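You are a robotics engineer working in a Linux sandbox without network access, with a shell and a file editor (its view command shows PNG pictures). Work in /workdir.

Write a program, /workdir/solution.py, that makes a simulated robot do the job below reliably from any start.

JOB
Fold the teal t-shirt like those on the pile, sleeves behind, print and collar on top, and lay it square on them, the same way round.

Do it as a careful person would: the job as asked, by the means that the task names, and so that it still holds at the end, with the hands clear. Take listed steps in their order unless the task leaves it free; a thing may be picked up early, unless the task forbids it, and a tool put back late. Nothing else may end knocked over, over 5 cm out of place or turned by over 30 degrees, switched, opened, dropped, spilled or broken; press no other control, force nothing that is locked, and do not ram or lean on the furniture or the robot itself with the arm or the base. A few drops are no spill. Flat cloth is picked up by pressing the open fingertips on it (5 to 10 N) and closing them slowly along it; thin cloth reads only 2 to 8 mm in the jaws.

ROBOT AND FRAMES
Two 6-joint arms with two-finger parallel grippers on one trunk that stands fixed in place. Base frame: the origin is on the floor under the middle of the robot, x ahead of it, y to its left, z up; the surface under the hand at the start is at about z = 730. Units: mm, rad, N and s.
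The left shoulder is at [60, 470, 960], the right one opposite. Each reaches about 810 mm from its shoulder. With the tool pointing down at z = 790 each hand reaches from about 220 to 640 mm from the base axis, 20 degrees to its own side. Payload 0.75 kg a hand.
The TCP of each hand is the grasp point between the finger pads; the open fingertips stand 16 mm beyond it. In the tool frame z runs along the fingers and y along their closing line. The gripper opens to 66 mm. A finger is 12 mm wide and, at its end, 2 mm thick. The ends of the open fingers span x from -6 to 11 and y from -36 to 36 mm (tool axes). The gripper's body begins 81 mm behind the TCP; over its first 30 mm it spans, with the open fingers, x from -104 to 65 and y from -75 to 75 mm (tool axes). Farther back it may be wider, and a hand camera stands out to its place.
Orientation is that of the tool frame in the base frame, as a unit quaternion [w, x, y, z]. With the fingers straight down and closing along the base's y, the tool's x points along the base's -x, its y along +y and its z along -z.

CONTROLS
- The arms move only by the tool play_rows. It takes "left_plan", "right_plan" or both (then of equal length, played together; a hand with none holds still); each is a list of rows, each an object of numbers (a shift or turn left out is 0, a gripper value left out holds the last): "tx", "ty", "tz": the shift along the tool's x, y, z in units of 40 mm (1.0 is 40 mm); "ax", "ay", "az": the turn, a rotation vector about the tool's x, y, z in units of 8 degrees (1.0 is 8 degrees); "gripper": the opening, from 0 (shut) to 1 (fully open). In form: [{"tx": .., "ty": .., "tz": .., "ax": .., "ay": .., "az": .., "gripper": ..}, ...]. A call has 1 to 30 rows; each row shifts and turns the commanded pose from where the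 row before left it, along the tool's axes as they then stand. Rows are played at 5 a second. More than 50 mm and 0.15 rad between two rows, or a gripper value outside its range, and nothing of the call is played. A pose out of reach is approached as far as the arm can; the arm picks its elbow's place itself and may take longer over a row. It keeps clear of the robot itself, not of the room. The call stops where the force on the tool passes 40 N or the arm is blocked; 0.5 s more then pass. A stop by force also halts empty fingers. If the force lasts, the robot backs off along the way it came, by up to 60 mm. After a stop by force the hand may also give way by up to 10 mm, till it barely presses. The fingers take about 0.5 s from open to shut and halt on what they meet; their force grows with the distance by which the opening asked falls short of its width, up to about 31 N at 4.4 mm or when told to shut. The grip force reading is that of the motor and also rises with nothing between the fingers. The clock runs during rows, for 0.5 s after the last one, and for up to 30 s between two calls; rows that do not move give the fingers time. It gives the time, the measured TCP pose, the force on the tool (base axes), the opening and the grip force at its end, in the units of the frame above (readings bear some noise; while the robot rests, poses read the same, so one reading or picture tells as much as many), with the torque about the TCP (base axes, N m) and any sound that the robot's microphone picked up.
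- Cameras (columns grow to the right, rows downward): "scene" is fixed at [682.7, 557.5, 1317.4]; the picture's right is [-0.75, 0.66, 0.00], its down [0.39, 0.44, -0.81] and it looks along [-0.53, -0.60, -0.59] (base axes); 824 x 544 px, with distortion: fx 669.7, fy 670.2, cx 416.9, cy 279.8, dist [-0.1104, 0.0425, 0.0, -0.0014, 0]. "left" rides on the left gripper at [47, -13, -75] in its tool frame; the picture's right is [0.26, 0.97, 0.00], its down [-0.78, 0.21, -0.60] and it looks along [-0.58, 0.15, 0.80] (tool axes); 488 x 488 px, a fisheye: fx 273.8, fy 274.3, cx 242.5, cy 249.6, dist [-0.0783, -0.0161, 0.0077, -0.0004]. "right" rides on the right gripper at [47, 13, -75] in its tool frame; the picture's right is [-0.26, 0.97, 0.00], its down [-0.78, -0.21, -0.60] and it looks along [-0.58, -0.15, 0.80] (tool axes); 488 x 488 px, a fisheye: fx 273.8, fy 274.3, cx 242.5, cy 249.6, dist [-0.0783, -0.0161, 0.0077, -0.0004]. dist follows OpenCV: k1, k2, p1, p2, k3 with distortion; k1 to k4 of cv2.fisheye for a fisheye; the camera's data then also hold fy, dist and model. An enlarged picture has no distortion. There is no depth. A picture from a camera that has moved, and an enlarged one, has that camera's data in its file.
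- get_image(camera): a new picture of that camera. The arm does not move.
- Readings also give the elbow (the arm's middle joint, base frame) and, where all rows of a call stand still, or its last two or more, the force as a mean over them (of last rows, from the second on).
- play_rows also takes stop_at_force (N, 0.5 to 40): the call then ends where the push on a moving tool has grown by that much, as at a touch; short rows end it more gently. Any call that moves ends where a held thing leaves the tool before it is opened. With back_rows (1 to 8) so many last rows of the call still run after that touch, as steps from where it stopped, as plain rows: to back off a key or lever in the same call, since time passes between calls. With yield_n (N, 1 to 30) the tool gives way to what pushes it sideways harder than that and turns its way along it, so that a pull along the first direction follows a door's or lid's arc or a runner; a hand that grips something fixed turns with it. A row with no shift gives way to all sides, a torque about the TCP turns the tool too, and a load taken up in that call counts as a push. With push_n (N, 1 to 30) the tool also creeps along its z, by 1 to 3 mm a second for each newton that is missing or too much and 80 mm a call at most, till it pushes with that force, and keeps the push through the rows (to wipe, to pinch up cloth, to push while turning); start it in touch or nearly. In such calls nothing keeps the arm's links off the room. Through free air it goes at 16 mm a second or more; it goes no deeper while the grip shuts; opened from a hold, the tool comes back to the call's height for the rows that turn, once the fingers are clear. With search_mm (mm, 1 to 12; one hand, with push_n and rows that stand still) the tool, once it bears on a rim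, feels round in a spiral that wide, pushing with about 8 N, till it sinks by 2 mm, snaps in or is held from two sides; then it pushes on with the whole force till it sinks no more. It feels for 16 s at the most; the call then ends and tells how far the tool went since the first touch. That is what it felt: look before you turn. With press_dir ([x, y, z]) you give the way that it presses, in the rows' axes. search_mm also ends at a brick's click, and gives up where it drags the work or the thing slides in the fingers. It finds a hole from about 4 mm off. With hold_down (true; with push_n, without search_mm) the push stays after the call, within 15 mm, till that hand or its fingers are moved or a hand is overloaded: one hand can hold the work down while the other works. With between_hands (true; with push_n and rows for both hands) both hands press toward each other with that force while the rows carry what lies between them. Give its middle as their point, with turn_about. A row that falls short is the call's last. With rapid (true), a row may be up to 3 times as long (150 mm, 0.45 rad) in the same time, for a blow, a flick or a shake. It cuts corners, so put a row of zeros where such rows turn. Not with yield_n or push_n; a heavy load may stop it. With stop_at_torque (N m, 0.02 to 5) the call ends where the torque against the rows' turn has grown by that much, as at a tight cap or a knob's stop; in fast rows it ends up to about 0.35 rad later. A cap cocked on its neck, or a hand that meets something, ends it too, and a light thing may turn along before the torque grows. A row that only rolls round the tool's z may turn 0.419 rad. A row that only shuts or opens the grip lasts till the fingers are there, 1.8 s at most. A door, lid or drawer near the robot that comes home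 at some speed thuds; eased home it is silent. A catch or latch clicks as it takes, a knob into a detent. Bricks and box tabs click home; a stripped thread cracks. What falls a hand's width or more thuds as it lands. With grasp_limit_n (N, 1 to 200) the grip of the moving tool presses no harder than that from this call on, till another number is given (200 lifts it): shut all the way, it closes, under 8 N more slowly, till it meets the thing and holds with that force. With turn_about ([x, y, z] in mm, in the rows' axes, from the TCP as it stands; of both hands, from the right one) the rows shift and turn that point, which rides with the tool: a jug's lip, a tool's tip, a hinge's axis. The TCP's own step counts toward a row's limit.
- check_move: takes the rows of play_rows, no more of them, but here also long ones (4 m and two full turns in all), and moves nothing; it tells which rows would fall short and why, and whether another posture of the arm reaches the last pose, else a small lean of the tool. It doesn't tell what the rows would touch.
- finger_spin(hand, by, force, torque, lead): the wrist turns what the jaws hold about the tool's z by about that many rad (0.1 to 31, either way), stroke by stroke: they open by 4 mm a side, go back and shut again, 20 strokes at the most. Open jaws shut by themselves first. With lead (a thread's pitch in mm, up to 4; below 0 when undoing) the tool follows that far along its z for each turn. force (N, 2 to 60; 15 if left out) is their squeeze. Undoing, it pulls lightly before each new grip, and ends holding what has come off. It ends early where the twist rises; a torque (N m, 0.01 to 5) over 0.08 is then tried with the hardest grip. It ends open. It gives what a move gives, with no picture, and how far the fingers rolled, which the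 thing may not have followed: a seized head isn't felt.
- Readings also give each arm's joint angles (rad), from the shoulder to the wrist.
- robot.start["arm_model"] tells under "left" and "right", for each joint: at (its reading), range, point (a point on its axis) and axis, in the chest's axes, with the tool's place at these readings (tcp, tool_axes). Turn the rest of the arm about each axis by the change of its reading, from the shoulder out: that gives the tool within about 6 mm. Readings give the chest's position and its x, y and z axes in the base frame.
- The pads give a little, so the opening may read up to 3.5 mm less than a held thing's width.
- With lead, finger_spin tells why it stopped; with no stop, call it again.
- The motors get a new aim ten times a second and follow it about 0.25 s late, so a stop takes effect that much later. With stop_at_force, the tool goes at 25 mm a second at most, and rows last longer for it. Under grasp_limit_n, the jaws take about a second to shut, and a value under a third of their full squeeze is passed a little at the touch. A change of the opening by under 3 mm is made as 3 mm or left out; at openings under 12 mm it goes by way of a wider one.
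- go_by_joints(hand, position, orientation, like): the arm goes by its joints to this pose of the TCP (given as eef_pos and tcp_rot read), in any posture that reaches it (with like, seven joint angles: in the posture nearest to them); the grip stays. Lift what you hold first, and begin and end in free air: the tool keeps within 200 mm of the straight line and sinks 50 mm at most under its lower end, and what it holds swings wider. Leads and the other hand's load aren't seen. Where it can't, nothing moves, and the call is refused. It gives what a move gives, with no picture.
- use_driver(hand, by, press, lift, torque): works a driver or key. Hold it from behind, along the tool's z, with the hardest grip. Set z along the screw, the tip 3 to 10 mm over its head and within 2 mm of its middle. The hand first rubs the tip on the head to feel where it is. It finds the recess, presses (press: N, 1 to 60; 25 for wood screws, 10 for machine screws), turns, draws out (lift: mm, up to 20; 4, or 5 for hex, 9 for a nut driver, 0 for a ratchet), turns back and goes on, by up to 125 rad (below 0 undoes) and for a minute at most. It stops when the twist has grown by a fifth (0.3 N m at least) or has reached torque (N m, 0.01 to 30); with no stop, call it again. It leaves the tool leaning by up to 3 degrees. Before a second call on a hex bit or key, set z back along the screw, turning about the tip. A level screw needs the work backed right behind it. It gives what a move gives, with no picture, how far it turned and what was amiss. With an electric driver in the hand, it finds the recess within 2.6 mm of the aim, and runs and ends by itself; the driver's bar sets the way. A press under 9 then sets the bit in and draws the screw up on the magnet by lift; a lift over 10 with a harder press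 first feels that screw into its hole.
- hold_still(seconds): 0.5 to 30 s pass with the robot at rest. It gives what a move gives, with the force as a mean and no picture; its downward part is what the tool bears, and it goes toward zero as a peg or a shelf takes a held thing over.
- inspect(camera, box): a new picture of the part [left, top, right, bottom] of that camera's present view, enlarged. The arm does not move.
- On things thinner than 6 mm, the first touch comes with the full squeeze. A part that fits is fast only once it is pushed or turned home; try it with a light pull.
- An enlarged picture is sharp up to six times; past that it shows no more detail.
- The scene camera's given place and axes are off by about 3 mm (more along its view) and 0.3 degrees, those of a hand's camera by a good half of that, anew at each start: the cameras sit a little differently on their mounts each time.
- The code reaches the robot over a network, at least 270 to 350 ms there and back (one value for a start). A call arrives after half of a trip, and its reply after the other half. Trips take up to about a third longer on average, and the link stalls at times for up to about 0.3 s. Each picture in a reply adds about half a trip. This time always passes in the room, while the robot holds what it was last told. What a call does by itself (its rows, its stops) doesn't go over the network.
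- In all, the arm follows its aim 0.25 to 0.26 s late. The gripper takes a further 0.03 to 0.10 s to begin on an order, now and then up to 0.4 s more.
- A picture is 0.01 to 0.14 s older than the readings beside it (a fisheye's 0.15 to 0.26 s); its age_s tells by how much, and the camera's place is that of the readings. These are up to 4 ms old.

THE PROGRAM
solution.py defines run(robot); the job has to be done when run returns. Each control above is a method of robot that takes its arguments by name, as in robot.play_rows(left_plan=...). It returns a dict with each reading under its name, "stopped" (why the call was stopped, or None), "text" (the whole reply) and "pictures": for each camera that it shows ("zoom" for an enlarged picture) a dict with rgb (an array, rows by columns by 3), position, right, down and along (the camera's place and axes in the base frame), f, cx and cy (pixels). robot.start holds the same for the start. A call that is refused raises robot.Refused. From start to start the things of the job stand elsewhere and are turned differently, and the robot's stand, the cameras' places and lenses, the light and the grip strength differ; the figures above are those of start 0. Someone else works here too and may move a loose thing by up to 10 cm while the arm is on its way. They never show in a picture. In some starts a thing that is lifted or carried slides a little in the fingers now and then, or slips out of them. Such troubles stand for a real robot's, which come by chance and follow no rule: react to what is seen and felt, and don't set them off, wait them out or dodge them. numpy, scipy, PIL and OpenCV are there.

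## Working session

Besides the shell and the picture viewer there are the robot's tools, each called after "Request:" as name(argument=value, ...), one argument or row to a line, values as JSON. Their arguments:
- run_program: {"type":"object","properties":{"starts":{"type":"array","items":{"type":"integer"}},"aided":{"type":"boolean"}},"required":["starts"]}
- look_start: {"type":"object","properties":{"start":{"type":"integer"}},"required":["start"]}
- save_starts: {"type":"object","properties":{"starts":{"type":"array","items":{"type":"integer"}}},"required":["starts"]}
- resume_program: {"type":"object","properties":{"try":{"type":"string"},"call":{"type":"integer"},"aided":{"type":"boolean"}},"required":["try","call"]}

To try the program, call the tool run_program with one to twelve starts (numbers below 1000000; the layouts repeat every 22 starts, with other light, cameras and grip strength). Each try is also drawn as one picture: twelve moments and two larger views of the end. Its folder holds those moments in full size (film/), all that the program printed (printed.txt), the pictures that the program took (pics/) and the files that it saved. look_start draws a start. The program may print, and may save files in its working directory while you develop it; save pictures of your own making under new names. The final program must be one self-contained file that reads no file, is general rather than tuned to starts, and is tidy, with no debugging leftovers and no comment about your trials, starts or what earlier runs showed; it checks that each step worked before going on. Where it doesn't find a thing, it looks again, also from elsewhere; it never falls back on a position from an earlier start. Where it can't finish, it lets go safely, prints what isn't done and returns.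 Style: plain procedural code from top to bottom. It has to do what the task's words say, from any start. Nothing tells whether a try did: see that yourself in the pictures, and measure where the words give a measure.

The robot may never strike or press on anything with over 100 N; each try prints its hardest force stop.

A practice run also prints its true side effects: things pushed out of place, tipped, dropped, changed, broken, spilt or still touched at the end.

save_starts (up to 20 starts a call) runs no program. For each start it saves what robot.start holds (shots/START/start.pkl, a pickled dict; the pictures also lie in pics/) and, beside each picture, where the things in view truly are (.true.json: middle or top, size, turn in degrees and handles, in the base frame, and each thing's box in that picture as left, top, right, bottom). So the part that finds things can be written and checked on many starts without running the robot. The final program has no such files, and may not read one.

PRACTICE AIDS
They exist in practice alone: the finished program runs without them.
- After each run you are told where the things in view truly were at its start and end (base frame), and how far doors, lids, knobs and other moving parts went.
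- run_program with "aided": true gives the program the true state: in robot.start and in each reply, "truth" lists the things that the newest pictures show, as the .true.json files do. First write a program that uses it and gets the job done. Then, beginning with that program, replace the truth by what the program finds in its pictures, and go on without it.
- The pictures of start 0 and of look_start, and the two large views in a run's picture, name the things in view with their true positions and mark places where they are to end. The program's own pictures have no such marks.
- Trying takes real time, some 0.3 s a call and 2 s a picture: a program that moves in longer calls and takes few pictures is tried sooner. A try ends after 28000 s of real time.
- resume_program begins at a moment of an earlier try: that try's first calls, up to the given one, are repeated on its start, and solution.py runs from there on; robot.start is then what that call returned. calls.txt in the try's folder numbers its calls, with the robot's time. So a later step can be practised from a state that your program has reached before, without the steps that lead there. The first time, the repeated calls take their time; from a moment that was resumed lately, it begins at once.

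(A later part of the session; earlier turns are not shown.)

View /workdir/pics/m0.png

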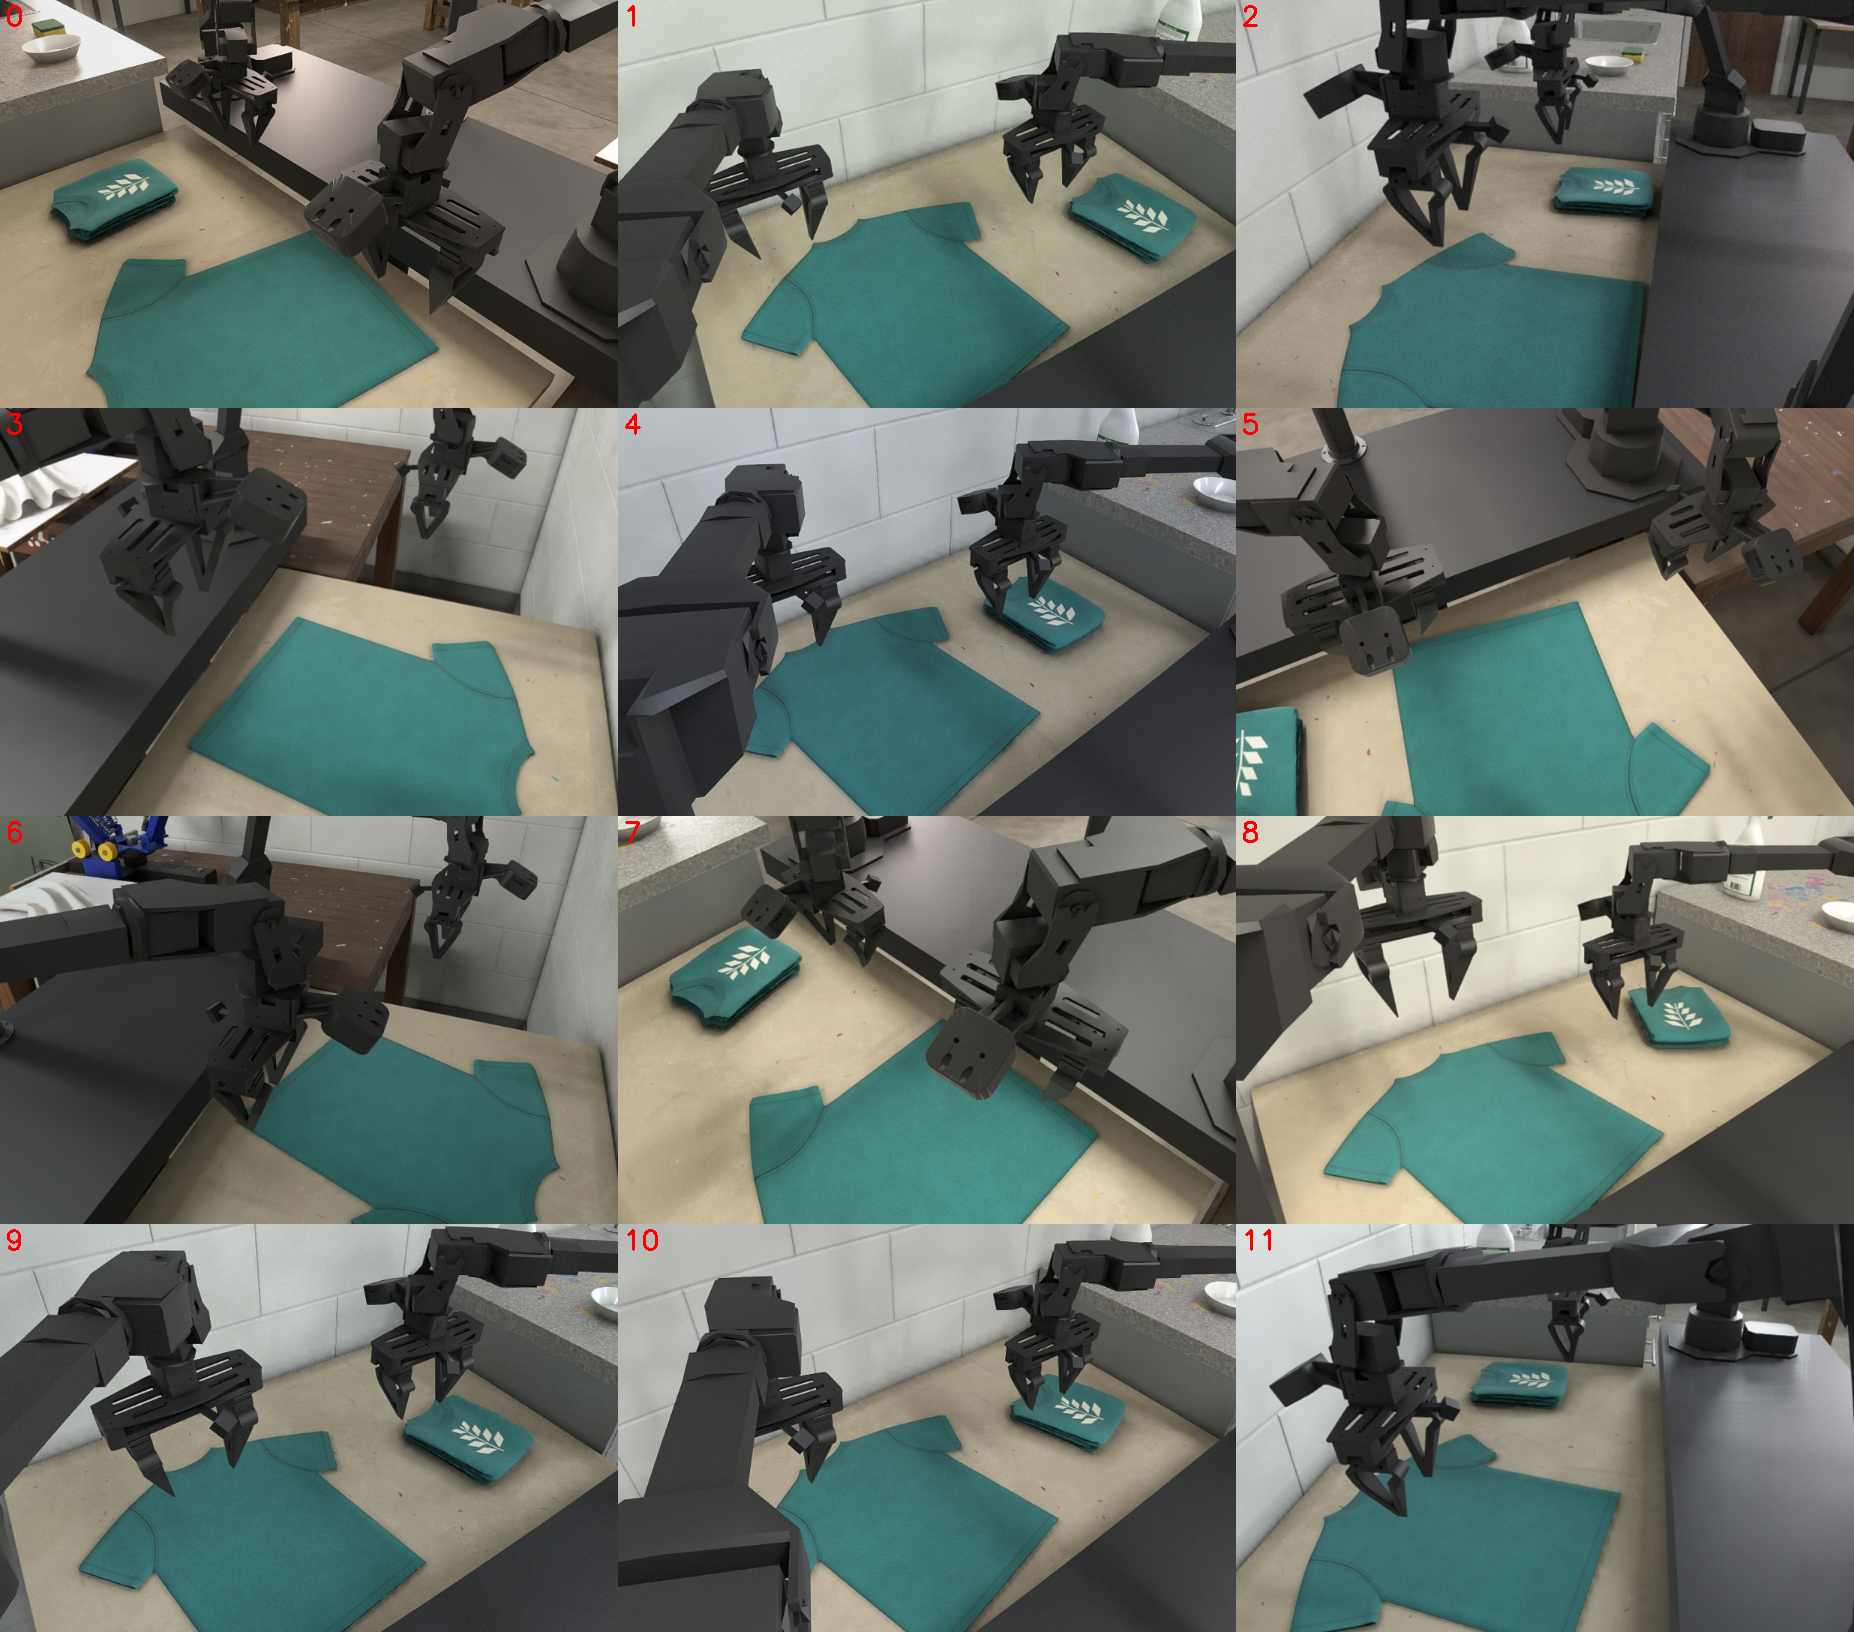

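View /workdir/pics/m1.png

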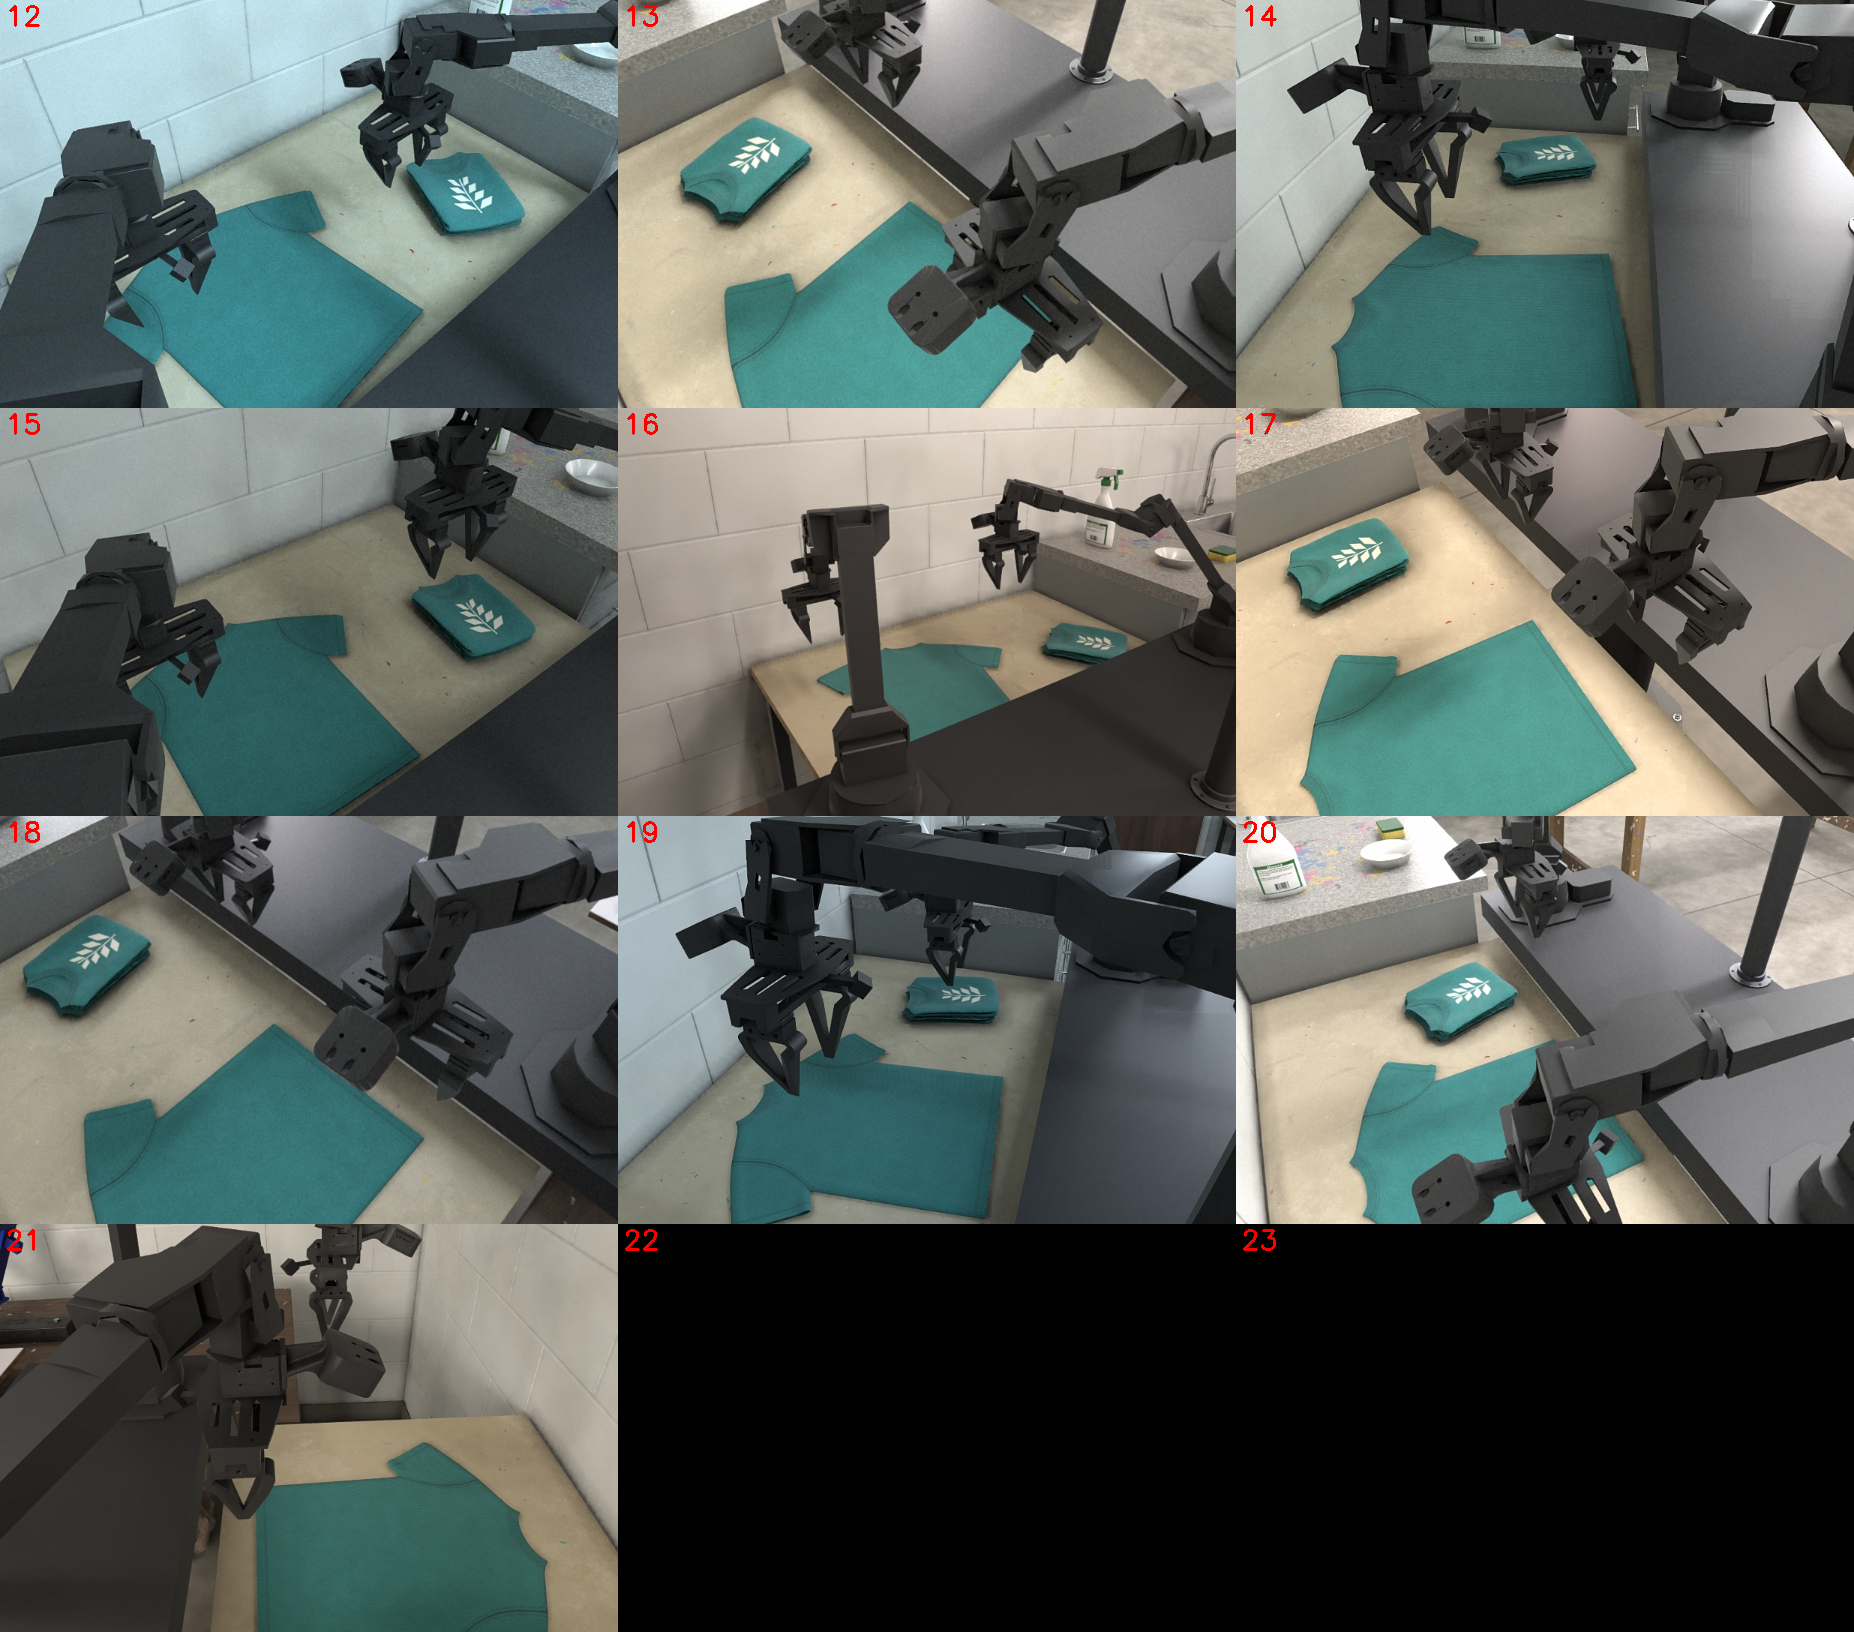

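```bash
mkdir -p /workdir/dev; cd /workdir; cat > dev/geo.py <<'EOF'
import numpy as np, cv2, pickle, json
def project(cam, P):
    P=np.asarray(P,float)
    d=P-np.asarray(cam['position'])
    x=d@np.asarray(cam['right']); y=d@np.asarray(cam['down']); z=d@np.asarray(cam['along'])
    k=cam.get('dist'); fy=cam.get('fy',cam['f'])
    if cam.get('model')=='fisheye':
        r=np.hypot(x,y)+1e-9; t=np.arctan2(r,z)
        td=t*(1+k[0]*t**2+k[1]*t**4+k[2]*t**6+k[3]*t**8)
        u=cam['f']*td*x/r+cam['cx']; v=fy*td*y/r+cam['cy']; ok=t<1.25
    else:
        ok=z>1; z=np.maximum(z,1); a=x/z;b=y/z; r2=a*a+b*b
        if k is not None:
            s=1+k[0]*r2+k[1]*r2*r2+k[4]*r2**3
            a,b=a*s+2*k[2]*a*b+k[3]*(r2+2*a*a), b*s+k[2]*(r2+2*b*b)+2*k[3]*a*b
        u=cam['f']*a+cam['cx']; v=fy*b+cam['cy']; ok&=r2<1.2
    return u,v,ok
def ortho(cam,z=732,x0=850,x1=100,y0=600,y1=-650,s=1.0):
    xs=np.arange(x0,x1,-s); ys=np.arange(y0,y1,-s)
    X,Y=np.meshgrid(xs,ys,indexing='ij')
    u,v,ok=project(cam,np.stack([X,Y,np.full_like(X,z)],-1))
    u[~ok]=-10
    return cv2.remap(cam['rgb'],u.astype(np.float32),v.astype(np.float32),cv2.INTER_LINEAR)
def grid(im,x0=850,y0=600,s=1.0,step=100):
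    im=im.copy()
    for x in range(-1000,1001,step):
        r=int((x0-x)/s)
        if 0<=r<im.shape[0]: cv2.line(im,(0,r),(im.shape[1],r),(255,255,0),1); cv2.putText(im,str(x),(2,r-2),0,0.4,(255,0,0),1)
    for y in range(-1000,1001,step):
        c=int((y0-y)/s)
        if 0<=c<im.shape[1]: cv2.line(im,(c,0),(c,im.shape[0]),(255,255,0),1); cv2.putText(im,str(y),(c+2,12),0,0.4,(255,0,0),1)
    return im
def load(s): return pickle.load(open(f'/workdir/shots/{s}/start.pkl','rb'))
def truth(s,c='scene'): return json.load(open(f'/workdir/shots/{s}/pics/000_{c}.true.json'))['things']
def loadpic(path):
    cam=json.load(open(path[:-4]+'.json')); cam['rgb']=cv2.imread(path)[...,::-1].copy(); return cam
def save(p,im): cv2.imwrite(p,np.ascontiguousarray(im[...,::-1]))
EOF
cd dev; python3 -c "
from geo import *
a=[grid(ortho(load(s)['pictures']['scene'])) for s in (1,17)]
save('../pics/o.png',np.vstack(a))
for s in range(22):
    d=load(s); c=d['pictures']['scene']; print(s,c['position'],c['along'],c['f'],c['rgb'].shape,d['left_eef_pos'],d['right_eef_pos'],d['pictures']['left']['f'],d['pictures']['left']['rgb'].shape, d['arm_model']['left']['point'][1])
    for cc in ('right','left'):
        for t in truth(s,cc):
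            if t['name'].startswith('folded') and s in (3,17,21,6): print('    ',cc,t)
"
```

```text
0 [ 682.7  557.5 1317.4] [-0.5336 -0.6048 -0.5912] 669.7 (544, 824, 3) [386.0, 362.4, 977.2] [280.7, -70.3, 936.3] 273.8 (488, 488, 3) [60.0, 470.0, 0.0]
1 [ -60.5  369.8 1419.5] [ 0.6515 -0.3681 -0.6634] 669.7 (544, 824, 3) [415.0, 314.2, 987.2] [348.7, -56.7, 971.8] 273.8 (488, 488, 3) [60.0, 470.0, 0.0]
2 [ 174.5  720.7 1272.7] [ 0.2104 -0.8467 -0.4887] 669.7 (544, 824, 3) [376.0, 342.1, 1038.0] [351.9, -36.8, 993.1] 273.8 (488, 488, 3) [60.0, 470.0, 0.0]
3 [ 515.1 -346.6 1332.1] [-0.2497  0.7258 -0.641 ] 669.7 (544, 824, 3) [463.9, 368.0, 958.3] [288.6, -31.4, 1039.9] 273.8 (488, 488, 3) [60.0, 470.0, 0.0]
4 [ -39.1  406.6 1393. ] [ 0.6232 -0.4722 -0.6234] 669.7 (544, 824, 3) [416.1, 266.1, 998.6] [350.5, -47.3, 970.7] 273.8 (488, 488, 3) [60.0, 470.0, 0.0]
5 [ 678.    14.6 1464.6] [-0.4863  0.2332 -0.8421] 669.7 (544, 824, 3) [395.2, 352.7, 966.2] [352.5, -27.7, 993.6] 273.8 (488, 488, 3) [60.0, 470.0, 0.0]
6 [ 518.6 -407.3 1329.8] [-0.2718  0.7552 -0.5965] 669.7 (544, 824, 3) [470.9, 329.7, 970.3] [344.5, -77.9, 966.7] 273.8 (488, 488, 3) [60.0, 470.0, 0.0]
     right {'name': 'folded teal t-shirt', 'centre': [320.0, -328.0, 761.0], 'size': [189.0, 229.0, 21.0], 'yaw': -83.0, 'tilt': 0, 'foot_top_z': [751.0, 772.0], 'box': [-6, 53, 156, 246]}
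     right {'name': 'folded teal t-shirt', 'centre': [333.0, -330.0, 740.0], 'size': [189.0, 229.0, 21.0], 'yaw': -85.0, 'tilt': 0, 'foot_top_z': [728.0, 752.0], 'box': [46, 61, 156, 242]}
     left {'name': 'folded teal t-shirt', 'centre': [320.0, -328.0, 761.0], 'size': [189.0, 229.0, 21.0], 'yaw': -83.0, 'tilt': 0, 'foot_top_z': [751.0, 772.0]}
     left {'name': 'folded teal t-shirt', 'centre': [333.0, -330.0, 740.0], 'size': [189.0, 229.0, 21.0], 'yaw': -85.0, 'tilt': 0, 'foot_top_z': [728.0, 752.0]}
7 [ 648.   376.  1405.8] [-0.4728 -0.4549 -0.7546] 669.7 (544, 824, 3) [399.7, 248.4, 1026.6] [347.6, -64.2, 961.6] 273.8 (488, 488, 3) [60.0, 470.0, 0.0]
8 [-102.3  408.5 1330.7] [ 0.6904 -0.4718 -0.5484] 669.7 (544, 824, 3) [382.0, 245.9, 1055.4] [350.6, -43.4, 958.5] 273.8 (488, 488, 3) [60.0, 470.0, 0.0]
9 [ -24.   340.7 1386.4] [ 0.641  -0.4159 -0.6451] 669.7 (544, 824, 3) [343.9, 238.0, 1035.5] [345.6, -76.5, 998.0] 273.8 (488, 488, 3) [60.0, 470.0, 0.0]
10 [ -30.   428.  1433.2] [ 0.5996 -0.4526 -0.66  ] 669.7 (544, 824, 3) [356.8, 331.1, 1048.2] [345.9, -73.6, 988.7] 273.8 (488, 488, 3) [60.0, 470.0, 0.0]
11 [ 260.7  702.5 1275.7] [ 0.1425 -0.8393 -0.5247] 669.7 (544, 824, 3) [469.3, 316.1, 962.3] [349.6, -53.3, 974.1] 273.8 (488, 488, 3) [60.0, 470.0, 0.0]
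12 [   2.8  405.5 1429.8] [ 0.5514 -0.4595 -0.6963] 669.7 (544, 824, 3) [354.9, 320.5, 984.5] [349.0, -56.7, 969.4] 273.8 (488, 488, 3) [60.0, 470.0, 0.0]
13 [ 596.6  428.4 1455.3] [-0.3985 -0.4706 -0.7872] 669.7 (544, 824, 3) [408.7, 325.9, 1008.8] [286.9, -41.3, 1018.3] 273.8 (488, 488, 3) [60.0, 470.0, 0.0]
14 [ 264.5  726.8 1326.4] [ 0.1099 -0.823  -0.5574] 669.7 (544, 824, 3) [428.8, 334.6, 1058.5] [286.9, -41.4, 1020.8] 273.8 (488, 488, 3) [60.0, 470.0, 0.0]
15 [ -28.4  409.1 1431.3] [ 0.5992 -0.4263 -0.6777] 669.7 (544, 824, 3) [357.7, 335.4, 973.3] [288.1, -33.9, 1062.8] 273.8 (488, 488, 3) [60.0, 470.0, 0.0]
16 [-435.9  694.5 1406.8] [ 0.7595 -0.4939 -0.4233] 669.7 (544, 824, 3) [433.1, 387.0, 959.1] [353.6, -23.9, 1012.2] 273.8 (488, 488, 3) [60.0, 470.0, 0.0]
17 [ 591.   517.2 1435.7] [-0.3679 -0.5289 -0.7648] 669.7 (544, 824, 3) [318.0, 316.4, 1045.8] [289.8, 1.0, 998.0] 273.8 (488, 488, 3) [60.0, 470.0, 0.0]
18 [ 602.1  418.9 1459.7] [-0.4286 -0.4151 -0.8025] 669.7 (544, 824, 3) [340.9, 304.2, 1040.6] [288.5, -27.0, 1013.7] 273.8 (488, 488, 3) [60.0, 470.0, 0.0]
19 [ 158.7  695.8 1336.6] [ 0.2552 -0.807  -0.5326] 669.7 (544, 824, 3) [386.0, 360.1, 1054.2] [353.0, -27.7, 976.3] 273.8 (488, 488, 3) [60.0, 470.0, 0.0]
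20 [ 560.5  569.  1458.4] [-0.3303 -0.6621 -0.6727] 669.7 (544, 824, 3) [456.2, 377.2, 1013.5] [281.5, -68.6, 1061.4] 273.8 (488, 488, 3) [60.0, 470.0, 0.0]
21 [ 324.6 -381.2 1352.2] [ 0.0503  0.7942 -0.6056] 669.7 (544, 824, 3) [390.2, 271.9, 1054.2] [287.7, -37.4, 1046.2] 273.8 (488, 488, 3) [60.0, 470.0, 0.0]
```

View /workdir/pics/o.png

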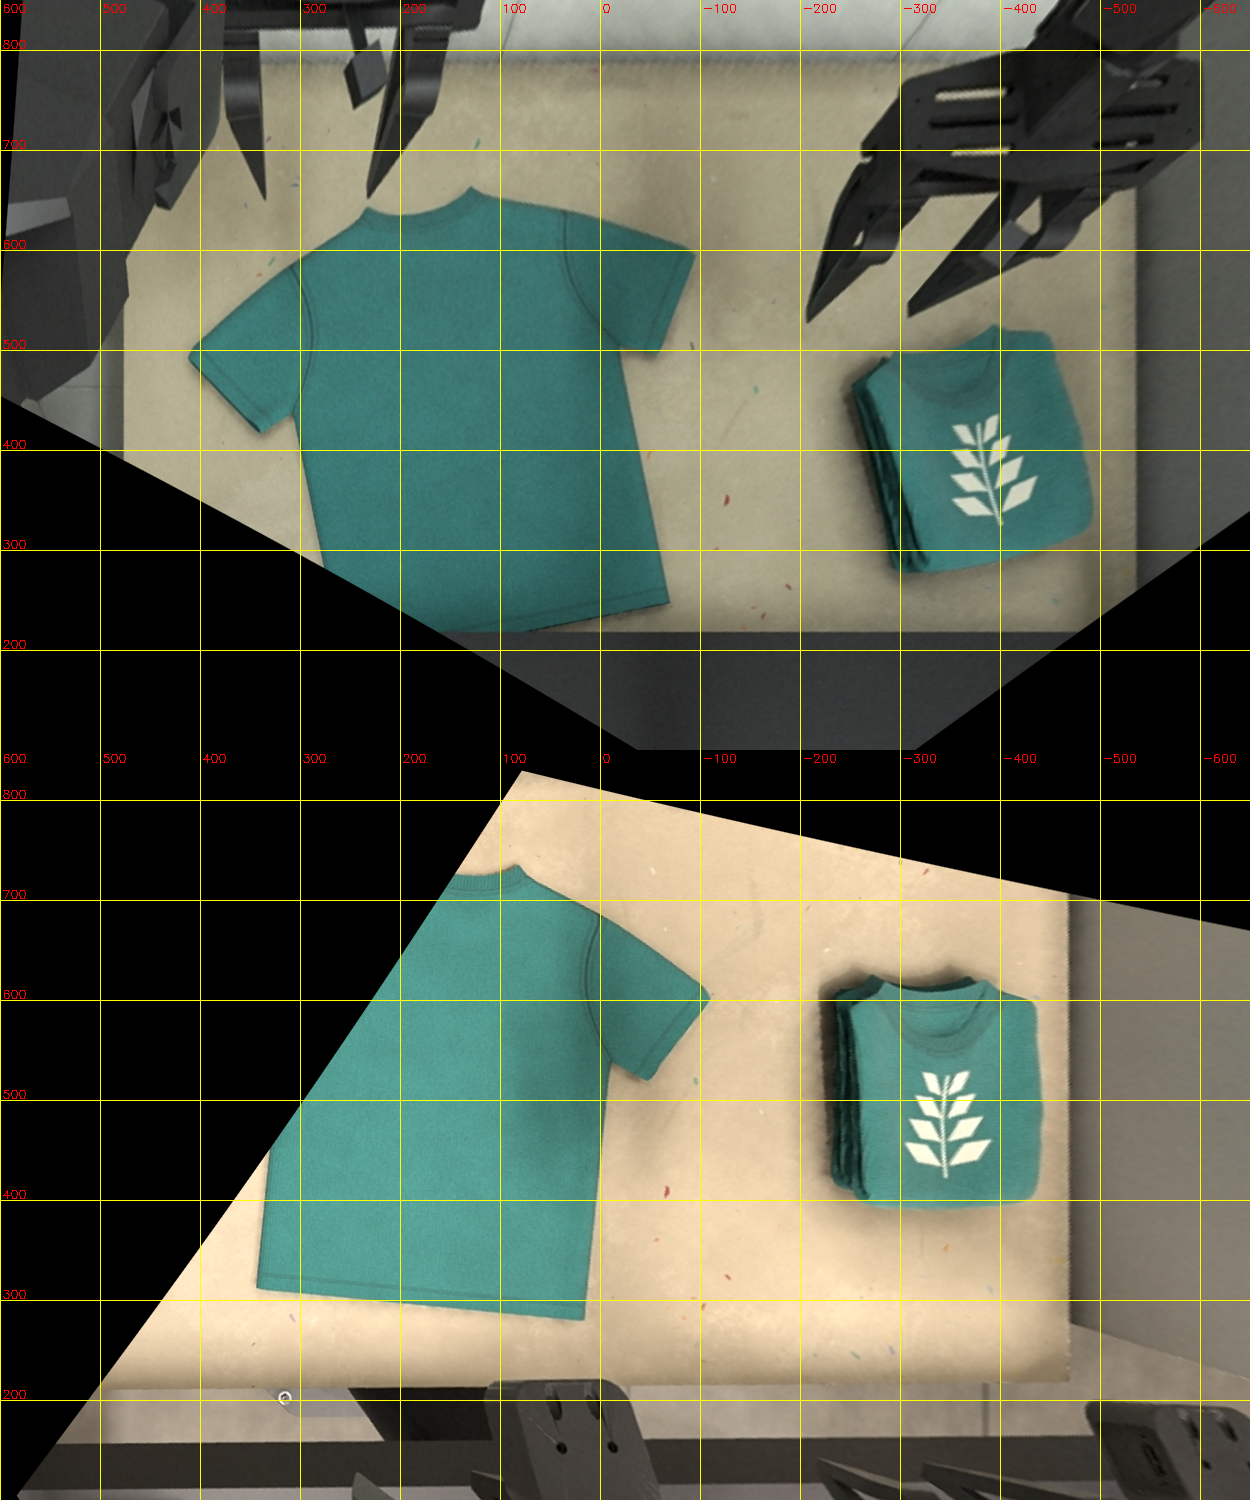

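```bash
cd /workdir; cat > dev/lib0.py <<'EOF'
import time
import numpy as np
import cv2
from scipy.spatial.transform import Rotation as Rot

SIDES = ("left", "right")
SHOULDER = {"left": np.array([60., 470.]), "right": np.array([60., -470.])}
S = {}

def rot_of(q):
    return Rot.from_quat([q[1], q[2], q[3], q[0]]).as_matrix()

def tool_rot(yaw, lean=0.0):
    """yaw: direction (deg) of the tool's -x; lean: fingers point that way by this many degrees."""
    return (Rot.from_euler("z", yaw, degrees=True) * Rot.from_euler("y", 180 - lean, degrees=True)).as_matrix()

def note(r):
    S["r"] = r
    return r

def meas(side):
    r = S["r"]
    return np.array(r[side + "_eef_pos"], float), rot_of(r[side + "_tcp_rot"])

def show(tag):
    r = S["r"]
    s = "%s t=%.1f real=%.0f stop=%s" % (tag, r["t"], time.time() - S["t0"], r["stopped"])
    for side in SIDES:
        if side + "_eef_pos" not in r: continue
        p, R = meas(side)
        c = S["cmd"][side]
        e = np.degrees(Rot.from_matrix(R @ c[1].T).as_rotvec())
        s += "\n   %s p=%s err=%s rerr=%s F=%s w=%s g=%s" % (side[0], p, np.round(p - c[0], 1), np.round(e, 1), r[side + "_ft_force"], r[side + "_gripper_width"], r[side + "_grip_force"])
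    print(s, flush=True)

def begin(robot):
    S["robot"] = robot
    S["t0"] = time.time()
    note(robot.start)
    S["cmd"] = {s: meas(s) for s in SIDES}

def rows_to(side, poses):
    p, R = S["cmd"][side]
    rows = []
    for q, Q, g in poses:
        t = R.T @ (q - p) / 40
        a = np.degrees(Rot.from_matrix(R.T @ Q).as_rotvec()) / 8
        row = dict(tx=t[0], ty=t[1], tz=t[2], ax=a[0], ay=a[1], az=a[2])
        if g is not None:
            row["gripper"] = g
        rows.append({k: float(v) for k, v in row.items()})
        p, R = q, Q
    S["cmd"][side] = (p, R)
    return rows

def line(a, b, n, g=None):
    (p, R), (q, Q) = a, b
    w = Rot.from_matrix(R.T @ Q).as_rotvec()
    return [(p + (q - p) * k / n, R @ Rot.from_rotvec(w * k / n).as_matrix(), g) for k in range(1, n + 1)]

def steps(a, b, mm=40, rad=0.13):
    return max(1, int(np.ceil(max(np.linalg.norm(b[0] - a[0]) / mm, np.linalg.norm(Rot.from_matrix(a[1].T @ b[1]).as_rotvec()) / rad))))

def play(paths, **kw):
    n = max(len(p) for p in paths.values())
    for k in range(0, n, 30):
        args = {}
        for s, p in paths.items():
            p = p + [p[-1]] * (n - len(p))
            args[s + "_plan"] = rows_to(s, p[k:k + 30])
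        r = note(S["robot"].play_rows(**args, **kw))
        if r["stopped"]:
            break
    return r

def move(goals, mm=40, g=None, **kw):
    goals = {s: (np.array(v[0], float), v[1]) for s, v in goals.items()}
    n = max(steps(S["cmd"][s], goals[s], mm) for s in goals)
    return play({s: line(S["cmd"][s], goals[s], n, g) for s in goals}, **kw)

def stay(side, n, g=None):
    p, R = S["cmd"][side]
    return [(p, R, g)] * n
EOF
cat > dev/e1.py <<'EOF'

def run(robot):
    begin(robot)
    print(robot.start.keys()); print(robot.start.get("truth"))
    move({"left": ([540, 335, 800], tool_rot(0))}); show("above")
    print(S["r"]["text"]); print(S["r"].keys(), S["r"]["pictures"].keys())
    play({"left": stay("left", 1)}); show("stay")
    play({"left": stay("left", 1)}); show("stay")
    move({"left": ([540, 335, 765], tool_rot(0))}); show("near")
    play({"left": stay("left", 10)}, push_n=6); show("push")
    print(S["r"]["text"])
    robot.get_image(camera="scene")
    p, R = S["cmd"]["left"]
    play({"left": [(p, R, g) for g in np.linspace(0.9, 0, 10)] + stay("left", 2, 0)}, push_n=6); show("pinch")
    print(S["r"]["text"])
    robot.get_image(camera="scene"); robot.get_image(camera="left")
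    S["cmd"]["left"] = meas("left")
    move({"left": ([540, 300, 820], tool_rot(0))}, mm=20); show("lift")
    robot.get_image(camera="scene"); robot.get_image(camera="left")
    move({"left": ([520, 220, 860], tool_rot(0))}, mm=20); show("over")
    robot.get_image(camera="scene")
    move({"left": ([490, 110, 775], tool_rot(0))}, mm=20); show("down")
    robot.get_image(camera="scene")
    play({"left": stay("left", 3, 0.5)}); show("open")
    move({"left": ([450, 200, 950], tool_rot(0))}, mm=30); show("up")
    print(robot.get_image(camera="scene").get("truth")); robot.get_image(camera="left")
EOF
cat dev/lib0.py dev/e1.py > solution.py
```

```text
(no output)
```

Request:
run_program(
  starts=[0],
  aided=true,
)

```text
start 0: the program ran to its end; ended at 29 s after 20 calls; force stops 0; side effects: none; picture: runs/004_start0/film.png
truly, at the start (base frame, mm): teal t-shirt middle [442.0, 136.0, 732.0], its own corners (two of the hem, then the upper outer ends) [[184.0, 13.0, 732.0], [244.0, 341.0, 732.0], [600.0, 364.0, 733.0], [510.0, -133.0, 733.0]], the middle of its top edge [642.0, 100.0, 732.0], 100% lying open; folded teal t-shirt middle [444.0, -310.0, 761.0], turned -88.0 degrees; folded teal t-shirt middle [455.0, -317.0, 740.0], turned -91.0 degrees
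truly, at the end (base frame, mm): teal t-shirt middle [440.0, 122.0, 736.0], its own corners (two of the hem, then the upper outer ends) [[203.0, 26.0, 732.0], [238.0, 280.0, 737.0], [472.0, 156.0, 742.0], [530.0, -104.0, 732.0]], the middle of its top edge [648.0, 136.0, 732.0], 73% lying open; folded teal t-shirt middle [444.0, -310.0, 761.0], turned -88.0 degrees; folded teal t-shirt middle [455.0, -317.0, 740.0], turned -91.0 degrees
9, 0.33, -0.04]
left_gripper_width: 3.2
left_grip_force: 31.0
left_joint angles: [0.276, 0.81, 0.0, 1.389, 0.002, 0.92, 0.274]
left_elbow: [309.0, 399.0, 1124.2]
right_eef_pos: [280.6, -70.4, 935.8]
right_tcp_rot: [-0.004, 0.0, 1.0, -0.005]
right_ft_force: [0.7, 1.7, 0.8]
right_mean force: [1.03, 2.28, 0.39]
right_torque: [-0.11, 0.0, -0.01]
right_gripper_width: 65.9
right_grip_force: 0.0
right_joint angles: [1.065, 0.393, 0.0, 1.445, 0.003, 1.318, 1.065]
right_elbow: [141.9, -322.0, 1214.0]
left joints allow a turn about the tool's z of: [3.316, -2.793]
chest position: [-0.2, -0.0, 960.0]
chest axes: [[1.0, 0.0, 0.0003], [0.0, 1.0, 0.0001], [-0.0003, -0.0001, 1.0]]
lift t=18.3 real=55 stop=None
   l p=[529.  305.9 789.5] err=[-11.    5.9 -30.5] rerr=[1.1 3.3 0.2] F=[-1.9, 0.8, -7.6] w=3.2 g=30.6
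   r p=[280.6 -70.4 935.8] err=[-0.1 -0.1 -0.5] rerr=[ 0.1 -0.  -0.1] F=[-0.3, 1.4, 0.1] w=65.9 g=0.0
over t=21.1 real=68 stop=None
   l p=[512.8 226.5 829.9] err=[ -7.2   6.5 -30.1] rerr=[1.5 3.1 0. ] F=[-4.7, 3.2, -6.0] w=3.2 g=31.3
   r p=[280.6 -70.4 935.9] err=[-0.1 -0.1 -0.4] rerr=[ 0.2 -0.  -0.1] F=[1.0, 1.0, 0.5] w=65.9 g=0.1
down t=23.9 real=84 stop=None
   l p=[485.3 116.6 764.3] err=[ -4.7   6.6 -10.7] rerr=[ 0.9  1.4 -0.1] F=[-18.8, 15.8, 3.5] w=3.2 g=31.0
   r p=[280.6 -70.4 935.9] err=[-0.1 -0.1 -0.4] rerr=[ 0.2 -0.  -0.1] F=[0.7, 0.8, -0.9] w=65.9 g=0.0
open t=26.0 real=95 stop=None
   l p=[486.5 115.2 763.9] err=[ -3.5   5.2 -11.1] rerr=[ 0.6  1.  -0.1] F=[-1.8, 1.6, 3.1] w=33.2 g=0.0
   r p=[280.6 -70.4 935.9] err=[-0.1 -0.1 -0.4] rerr=[ 0.2 -0.  -0.1] F=[1.4, 1.0, -0.7] w=65.9 g=0.0
up t=28.2 real=104 stop=None
   l p=[449.2 199.6 926.5] err=[ -0.8  -0.4 -23.5] rerr=[1.1 1.9 0. ] F=[16.1, -11.9, -0.5] w=33.2 g=0.1
   r p=[280.6 -70.3 935.9] err=[-0.1  0.  -0.4] rerr=[ 0.2 -0.  -0.1] F=[0.3, 1.4, -0.4] w=65.9 g=0.1
[{'name': 'teal t-shirt', 'centre': [440.0, 122.0, 736.0], 'corners': [[240.0, 289.0, 743.0], [203.0, 26.0, 732.0], [530.0, -104.0, 732.0], [659.0, 173.0, 754.0]], 'top_z': 773.0, 'own_corners': [[203.0, 26.0, 732.0], [238.0, 280.0, 737.0], [472.0, 156.0, 742.0], [530.0, -104.0, 732.0]], 'lies_open': 0.73, 'neck': [648.0, 136.0, 732.0]}, {'name': 'folded teal t-shirt', 'centre': [444.0, -310.0, 761.0], 'size': [189.0, 229.0, 21.0], 'yaw': -88.0, 'tilt': 0, 'foot_top_z': [751.0, 772.0]}, {'name': 'folded teal t-shirt', 'centre': [455.0, -317.0, 740.0], 'size': [189.0, 229.0, 21.0], 'yaw': -91.0, 'tilt': 0, 'foot_top_z': [728.0, 752.0]}]
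```

```bash
cd /workdir; ls runs/004_start0 runs/004_start0/*/; cat runs/004_start0/calls.txt; head -c 6000 runs/004_start0/printed.txt
```

```text
runs/004_start0:
calls.txt
film
film.png
pics
printed.txt
solution.py

runs/004_start0/film/:
00_0s.png
01_8s.png
02_8s.png
03_8s.png
04_16s.png
05_16s.png
06_19s.png
07_21s.png
08_24s.png
09_24s.png
10_28s.png
11_29s.png

runs/004_start0/pics/:
000_left.json
000_left.png
000_right.json
000_right.png
000_scene.json
000_scene.png
007_scene.json
007_scene.png
010_scene.json
010_scene.png
011_left.json
011_left.png
013_scene.json
013_scene.png
014_left.json
014_left.png
016_scene.json
016_scene.png
018_scene.json
018_scene.png
021_scene.json
021_scene.png
022_left.json
022_left.png
1 1.9 s play_rows
2 2.9 s play_rows
3 3.9 s play_rows
4 5.0 s play_rows
5 7.8 s play_rows
6 8.1 s get_image
7 15.7 s play_rows
8 16.0 s get_image
9 16.5 s get_image
10 18.3 s play_rows
11 18.6 s get_image
12 19.1 s get_image
13 21.1 s play_rows
14 21.4 s get_image
15 23.9 s play_rows
16 24.2 s get_image
17 26.0 s play_rows
18 28.2 s play_rows
19 28.5 s get_image
20 28.9 s get_image
dict_keys(['stopped', 'text', 't', 'left_eef_pos', 'left_tcp_rot', 'left_ft_force', 'left_torque', 'left_gripper_width', 'left_grip_force', 'left_joint angles', 'left_elbow', 'right_eef_pos', 'right_tcp_rot', 'right_ft_force', 'right_torque', 'right_gripper_width', 'right_grip_force', 'right_joint angles', 'right_elbow', 'chest position', 'chest axes', 'truth', 'pictures', 'arm_model'])
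[{'name': 'teal t-shirt', 'centre': [442.0, 136.0, 732.0], 'corners': [[244.0, 341.0, 732.0], [184.0, 13.0, 732.0], [510.0, -133.0, 733.0], [600.0, 364.0, 733.0]], 'top_z': 739.0, 'own_corners': [[184.0, 13.0, 732.0], [244.0, 341.0, 732.0], [600.0, 364.0, 733.0], [510.0, -133.0, 733.0]], 'lies_open': 1.0, 'neck': [642.0, 100.0, 732.0]}, {'name': 'folded teal t-shirt', 'centre': [444.0, -310.0, 761.0], 'size': [189.0, 229.0, 21.0], 'yaw': -88.0, 'tilt': 0, 'foot_top_z': [751.0, 772.0]}, {'name': 'folded teal t-shirt', 'centre': [455.0, -317.0, 740.0], 'size': [189.0, 229.0, 21.0], 'yaw': -91.0, 'tilt': 0, 'foot_top_z': [728.0, 752.0]}]
above t=1.9 real=1 stop=None
   l p=[536.2 334.9 803.5] err=[-3.8 -0.1  3.5] rerr=[-0.   0.3 -0.1] F=[-15.3, 3.8, 3.2] w=65.9 g=0.0
   r p=[280.6 -70.  936.2] err=[-0.1  0.3 -0.1] rerr=[ 0.1 -0.  -0.1] F=[3.2, 5.9, 1.4] w=65.9 g=0.0
t: 1.9
left_eef_pos: [536.2, 334.9, 803.5]
left_tcp_rot: [-0.003, 0.001, 1.0, 0.0]
left_ft_force: [-15.3, 3.8, 3.2]
left_torque: [0.14, 0.3, 0.04]
left_gripper_width: 65.9
left_grip_force: 0.0
left_joint angles: [0.276, 0.688, 0.0, 1.408, 0.002, 1.051, 0.272]
left_elbow: [288.1, 406.0, 1153.9]
right_eef_pos: [280.6, -70.0, 936.2]
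right_tcp_rot: [-0.004, 0.0, 1.0, -0.005]
right_ft_force: [3.2, 5.9, 1.4]
right_torque: [-0.33, 0.03, 0.0]
right_gripper_width: 65.9
right_grip_force: 0.0
right_joint angles: [1.066, 0.393, 0.0, 1.442, 0.002, 1.319, 1.065]
right_elbow: [142.1, -320.9, 1214.1]
left joints allow a turn about the tool's z of: [3.316, -2.793]
chest position: [0.0, 0.1, 960.0]
chest axes: [[1.0, 0.0, 0.0], [0.0, 1.0, 0.0], [0.0, 0.0, 1.0]]
dict_keys(['stopped', 'text', 't', 'left_eef_pos', 'left_tcp_rot', 'left_ft_force', 'left_torque', 'left_gripper_width', 'left_grip_force', 'left_joint angles', 'left_elbow', 'right_eef_pos', 'right_tcp_rot', 'right_ft_force', 'right_torque', 'right_gripper_width', 'right_grip_force', 'right_joint angles', 'right_elbow', "left joints allow a turn about the tool's z of", 'chest position', 'chest axes', 'truth', 'pictures']) dict_keys([])
stay t=2.9 real=1 stop=None
   l p=[538.4 334.6 802.8] err=[-1.6 -0.4  2.8] rerr=[-0.1  0.2 -0.1] F=[-16.6, 4.6, 2.6] w=65.9 g=0.1
   r p=[280.6 -70.1 936.1] err=[-0.1  0.2 -0.2] rerr=[ 0.1 -0.  -0.1] F=[2.1, 4.2, 2.1] w=65.9 g=0.1
stay t=3.9 real=2 stop=None
   l p=[538.7 334.6 802.8] err=[-1.3 -0.4  2.8] rerr=[-0.1  0.1  0. ] F=[-15.1, 3.6, 3.7] w=65.9 g=0.1
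   r p=[280.6 -70.1 936. ] err=[-0.1  0.2 -0.3] rerr=[ 0.1 -0.  -0.1] F=[2.0, 3.7, 2.0] w=65.9 g=0.0
near t=5.0 real=2 stop=None
   l p=[541.2 333.5 770.5] err=[ 1.2 -1.5  5.5] rerr=[-0.2 -0.2 -0. ] F=[-4.2, 0.7, 4.6] w=65.9 g=0.0
   r p=[280.6 -70.2 936. ] err=[-0.1  0.1 -0.3] rerr=[ 0.1 -0.  -0.1] F=[1.8, 3.7, 1.4] w=65.9 g=0.0
push t=7.8 real=8 stop=None
   l p=[543.3 332.7 748.4] err=[  3.3  -2.3 -16.6] rerr=[-0.3 -0.7 -0.1] F=[-11.2, 2.8, 12.7] w=65.9 g=0.1
   r p=[280.6 -70.3 935.9] err=[-0.1  0.  -0.4] rerr=[ 0.1 -0.  -0.1] F=[1.5, 2.7, 0.6] w=65.9 g=0.0
t: 7.8
left_eef_pos: [543.3, 332.7, 748.4]
left_tcp_rot: [0.006, 0.001, 1.0, -0.003]
left_ft_force: [-11.2, 2.8, 12.7]
left_mean force: [-7.02, 1.79, 7.28]
left_torque: [-0.12, 0.33, -0.11]
left_gripper_width: 65.9
left_grip_force: 0.1
left_joint angles: [0.276, 0.805, 0.0, 1.398, 0.003, 0.925, 0.269]
left_elbow: [308.2, 400.2, 1124.9]
right_eef_pos: [280.6, -70.3, 935.9]
right_tcp_rot: [-0.004, 0.0, 1.0, -0.005]
right_ft_force: [1.5, 2.7, 0.6]
right_mean force: [1.68, 3.3, 1.06]
right_torque: [-0.23, -0.01, -0.02]
right_gripper_width: 65.9
right_grip_force: 0.0
right_joint angles: [1.066, 0.393, 0.0, 1.443, 0.003, 1.318, 1.065]
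right_elbow: [142.1, -320.9, 1214.1]
left joints allow a turn about the tool's z of: [3.316, -2.793]
chest position: [-0.2, -0.0, 960.0]
chest axes: [[1.0, 0.0, 0.0002], [0.0, 1.0, 0.0001], [-0.0002, -0.0001, 1.0]]
pinch t=15.7 real=39 stop=None
   l p=[546.7 331.8 747.5] err=[  6.7  -3.2 -17.5] rerr=[-0.5 -1.3 -0. ] F=[2.7, -1.3, 13.3] w=3.2 g=31.0
   r p=[280.6 -70.4 935.8] err=[-0.1 -0.1 -0.5] rerr=[ 0.1 -0.  -0.1] F=[0.7, 1.7, 0.8] w=65.9 g=0.0
t: 15.7
left_eef_pos: [546.7, 331.8, 747.5]
left_tcp_rot: [0.011, 0.0, 1.0, -0.004]
left_ft_force: [2.7, -1.3, 13.3]
left_mean force: [-5.62, 0.97, 10.79]
left_torque: [0.09, 0.33, -0.04]
left_gripper_width: 3.2
left_grip_force: 31.0
left_joint angles: [0.276, 0.81, 0.0, 1.389, 0.002, 0.92, 0.274]
left_elbow: [309.0, 399.0, 1124.2]
right_eef_pos: [280.6, -70.4, 935.8]
right_tcp_rot: [-0.004, 0.0, 1.0, -0.005]
right_ft_force: [0.7, 1.7, 0.8]
right_mean force: [1.03, 2.28, 0.39]
right_torque: [-0.11, 0.0, -0.01]
right_gripper_width: 65.9
right_grip_force: 0.0
right_joint angles: [1.065, 0.393, 0.0, 1.445, 0.003, 1.318, 1.065]
right_elbow: [141.9, -322.0, 1214.0]
left joints allow a turn about the tool's z of: [3.316, -2.793]
chest position: [-0.2, -0.0, 960.0]
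chest axes: [[1.0, 0.0, 0.0003], [0.0, 1.0, 0.0001], [-0.0003, -0.0001, 1.0]]
lift t=18.3 real=55 stop=None
   l p=[529.  305.9 789.5] err=[-11.    5.9 -30.5] rerr=[1.1 3.3 0.2] F=[-1.9, 0.8, -7.6] w=3.2 g=30.6
   r p=[280.6 -70.4 935.8] err=[-0.1 -0.1 -0.5] rerr=[ 0.1 -0.  -0.1] F=[-0.3, 1.4, 0.1] w=65.9 g=0.0
over t=21.1 real=68 stop=None
   l p=[512.8 226.5 829.9] err=[ -7.2   6.5 -30.1] rerr=[1.5 3.1 0. ] F=[-4.7, 3.2, -6.0] w=3.2 g=31.3
   r p=[280.6 -70.4 935.9] err=[-0.1 -0.1 -0.4] rerr=[ 0.2 -0.  -0.1] F=[1.0, 1.0, 0.5] w=65.9 g=0.1
down t=23.9 real=84 stop=None
   l p=[485.3 116.6 764.3] err=[ -4.7   6.6 -10.7] rerr=[ 0.9  1.4 -0.1] F=[-18.8, 15.8, 3.5] w=3.2 g=31.0
   r p=[280.6 -70.4 935.9] err=[-0.1 -0.1 -0.4] rerr=[ 0.2 -0.  -
```

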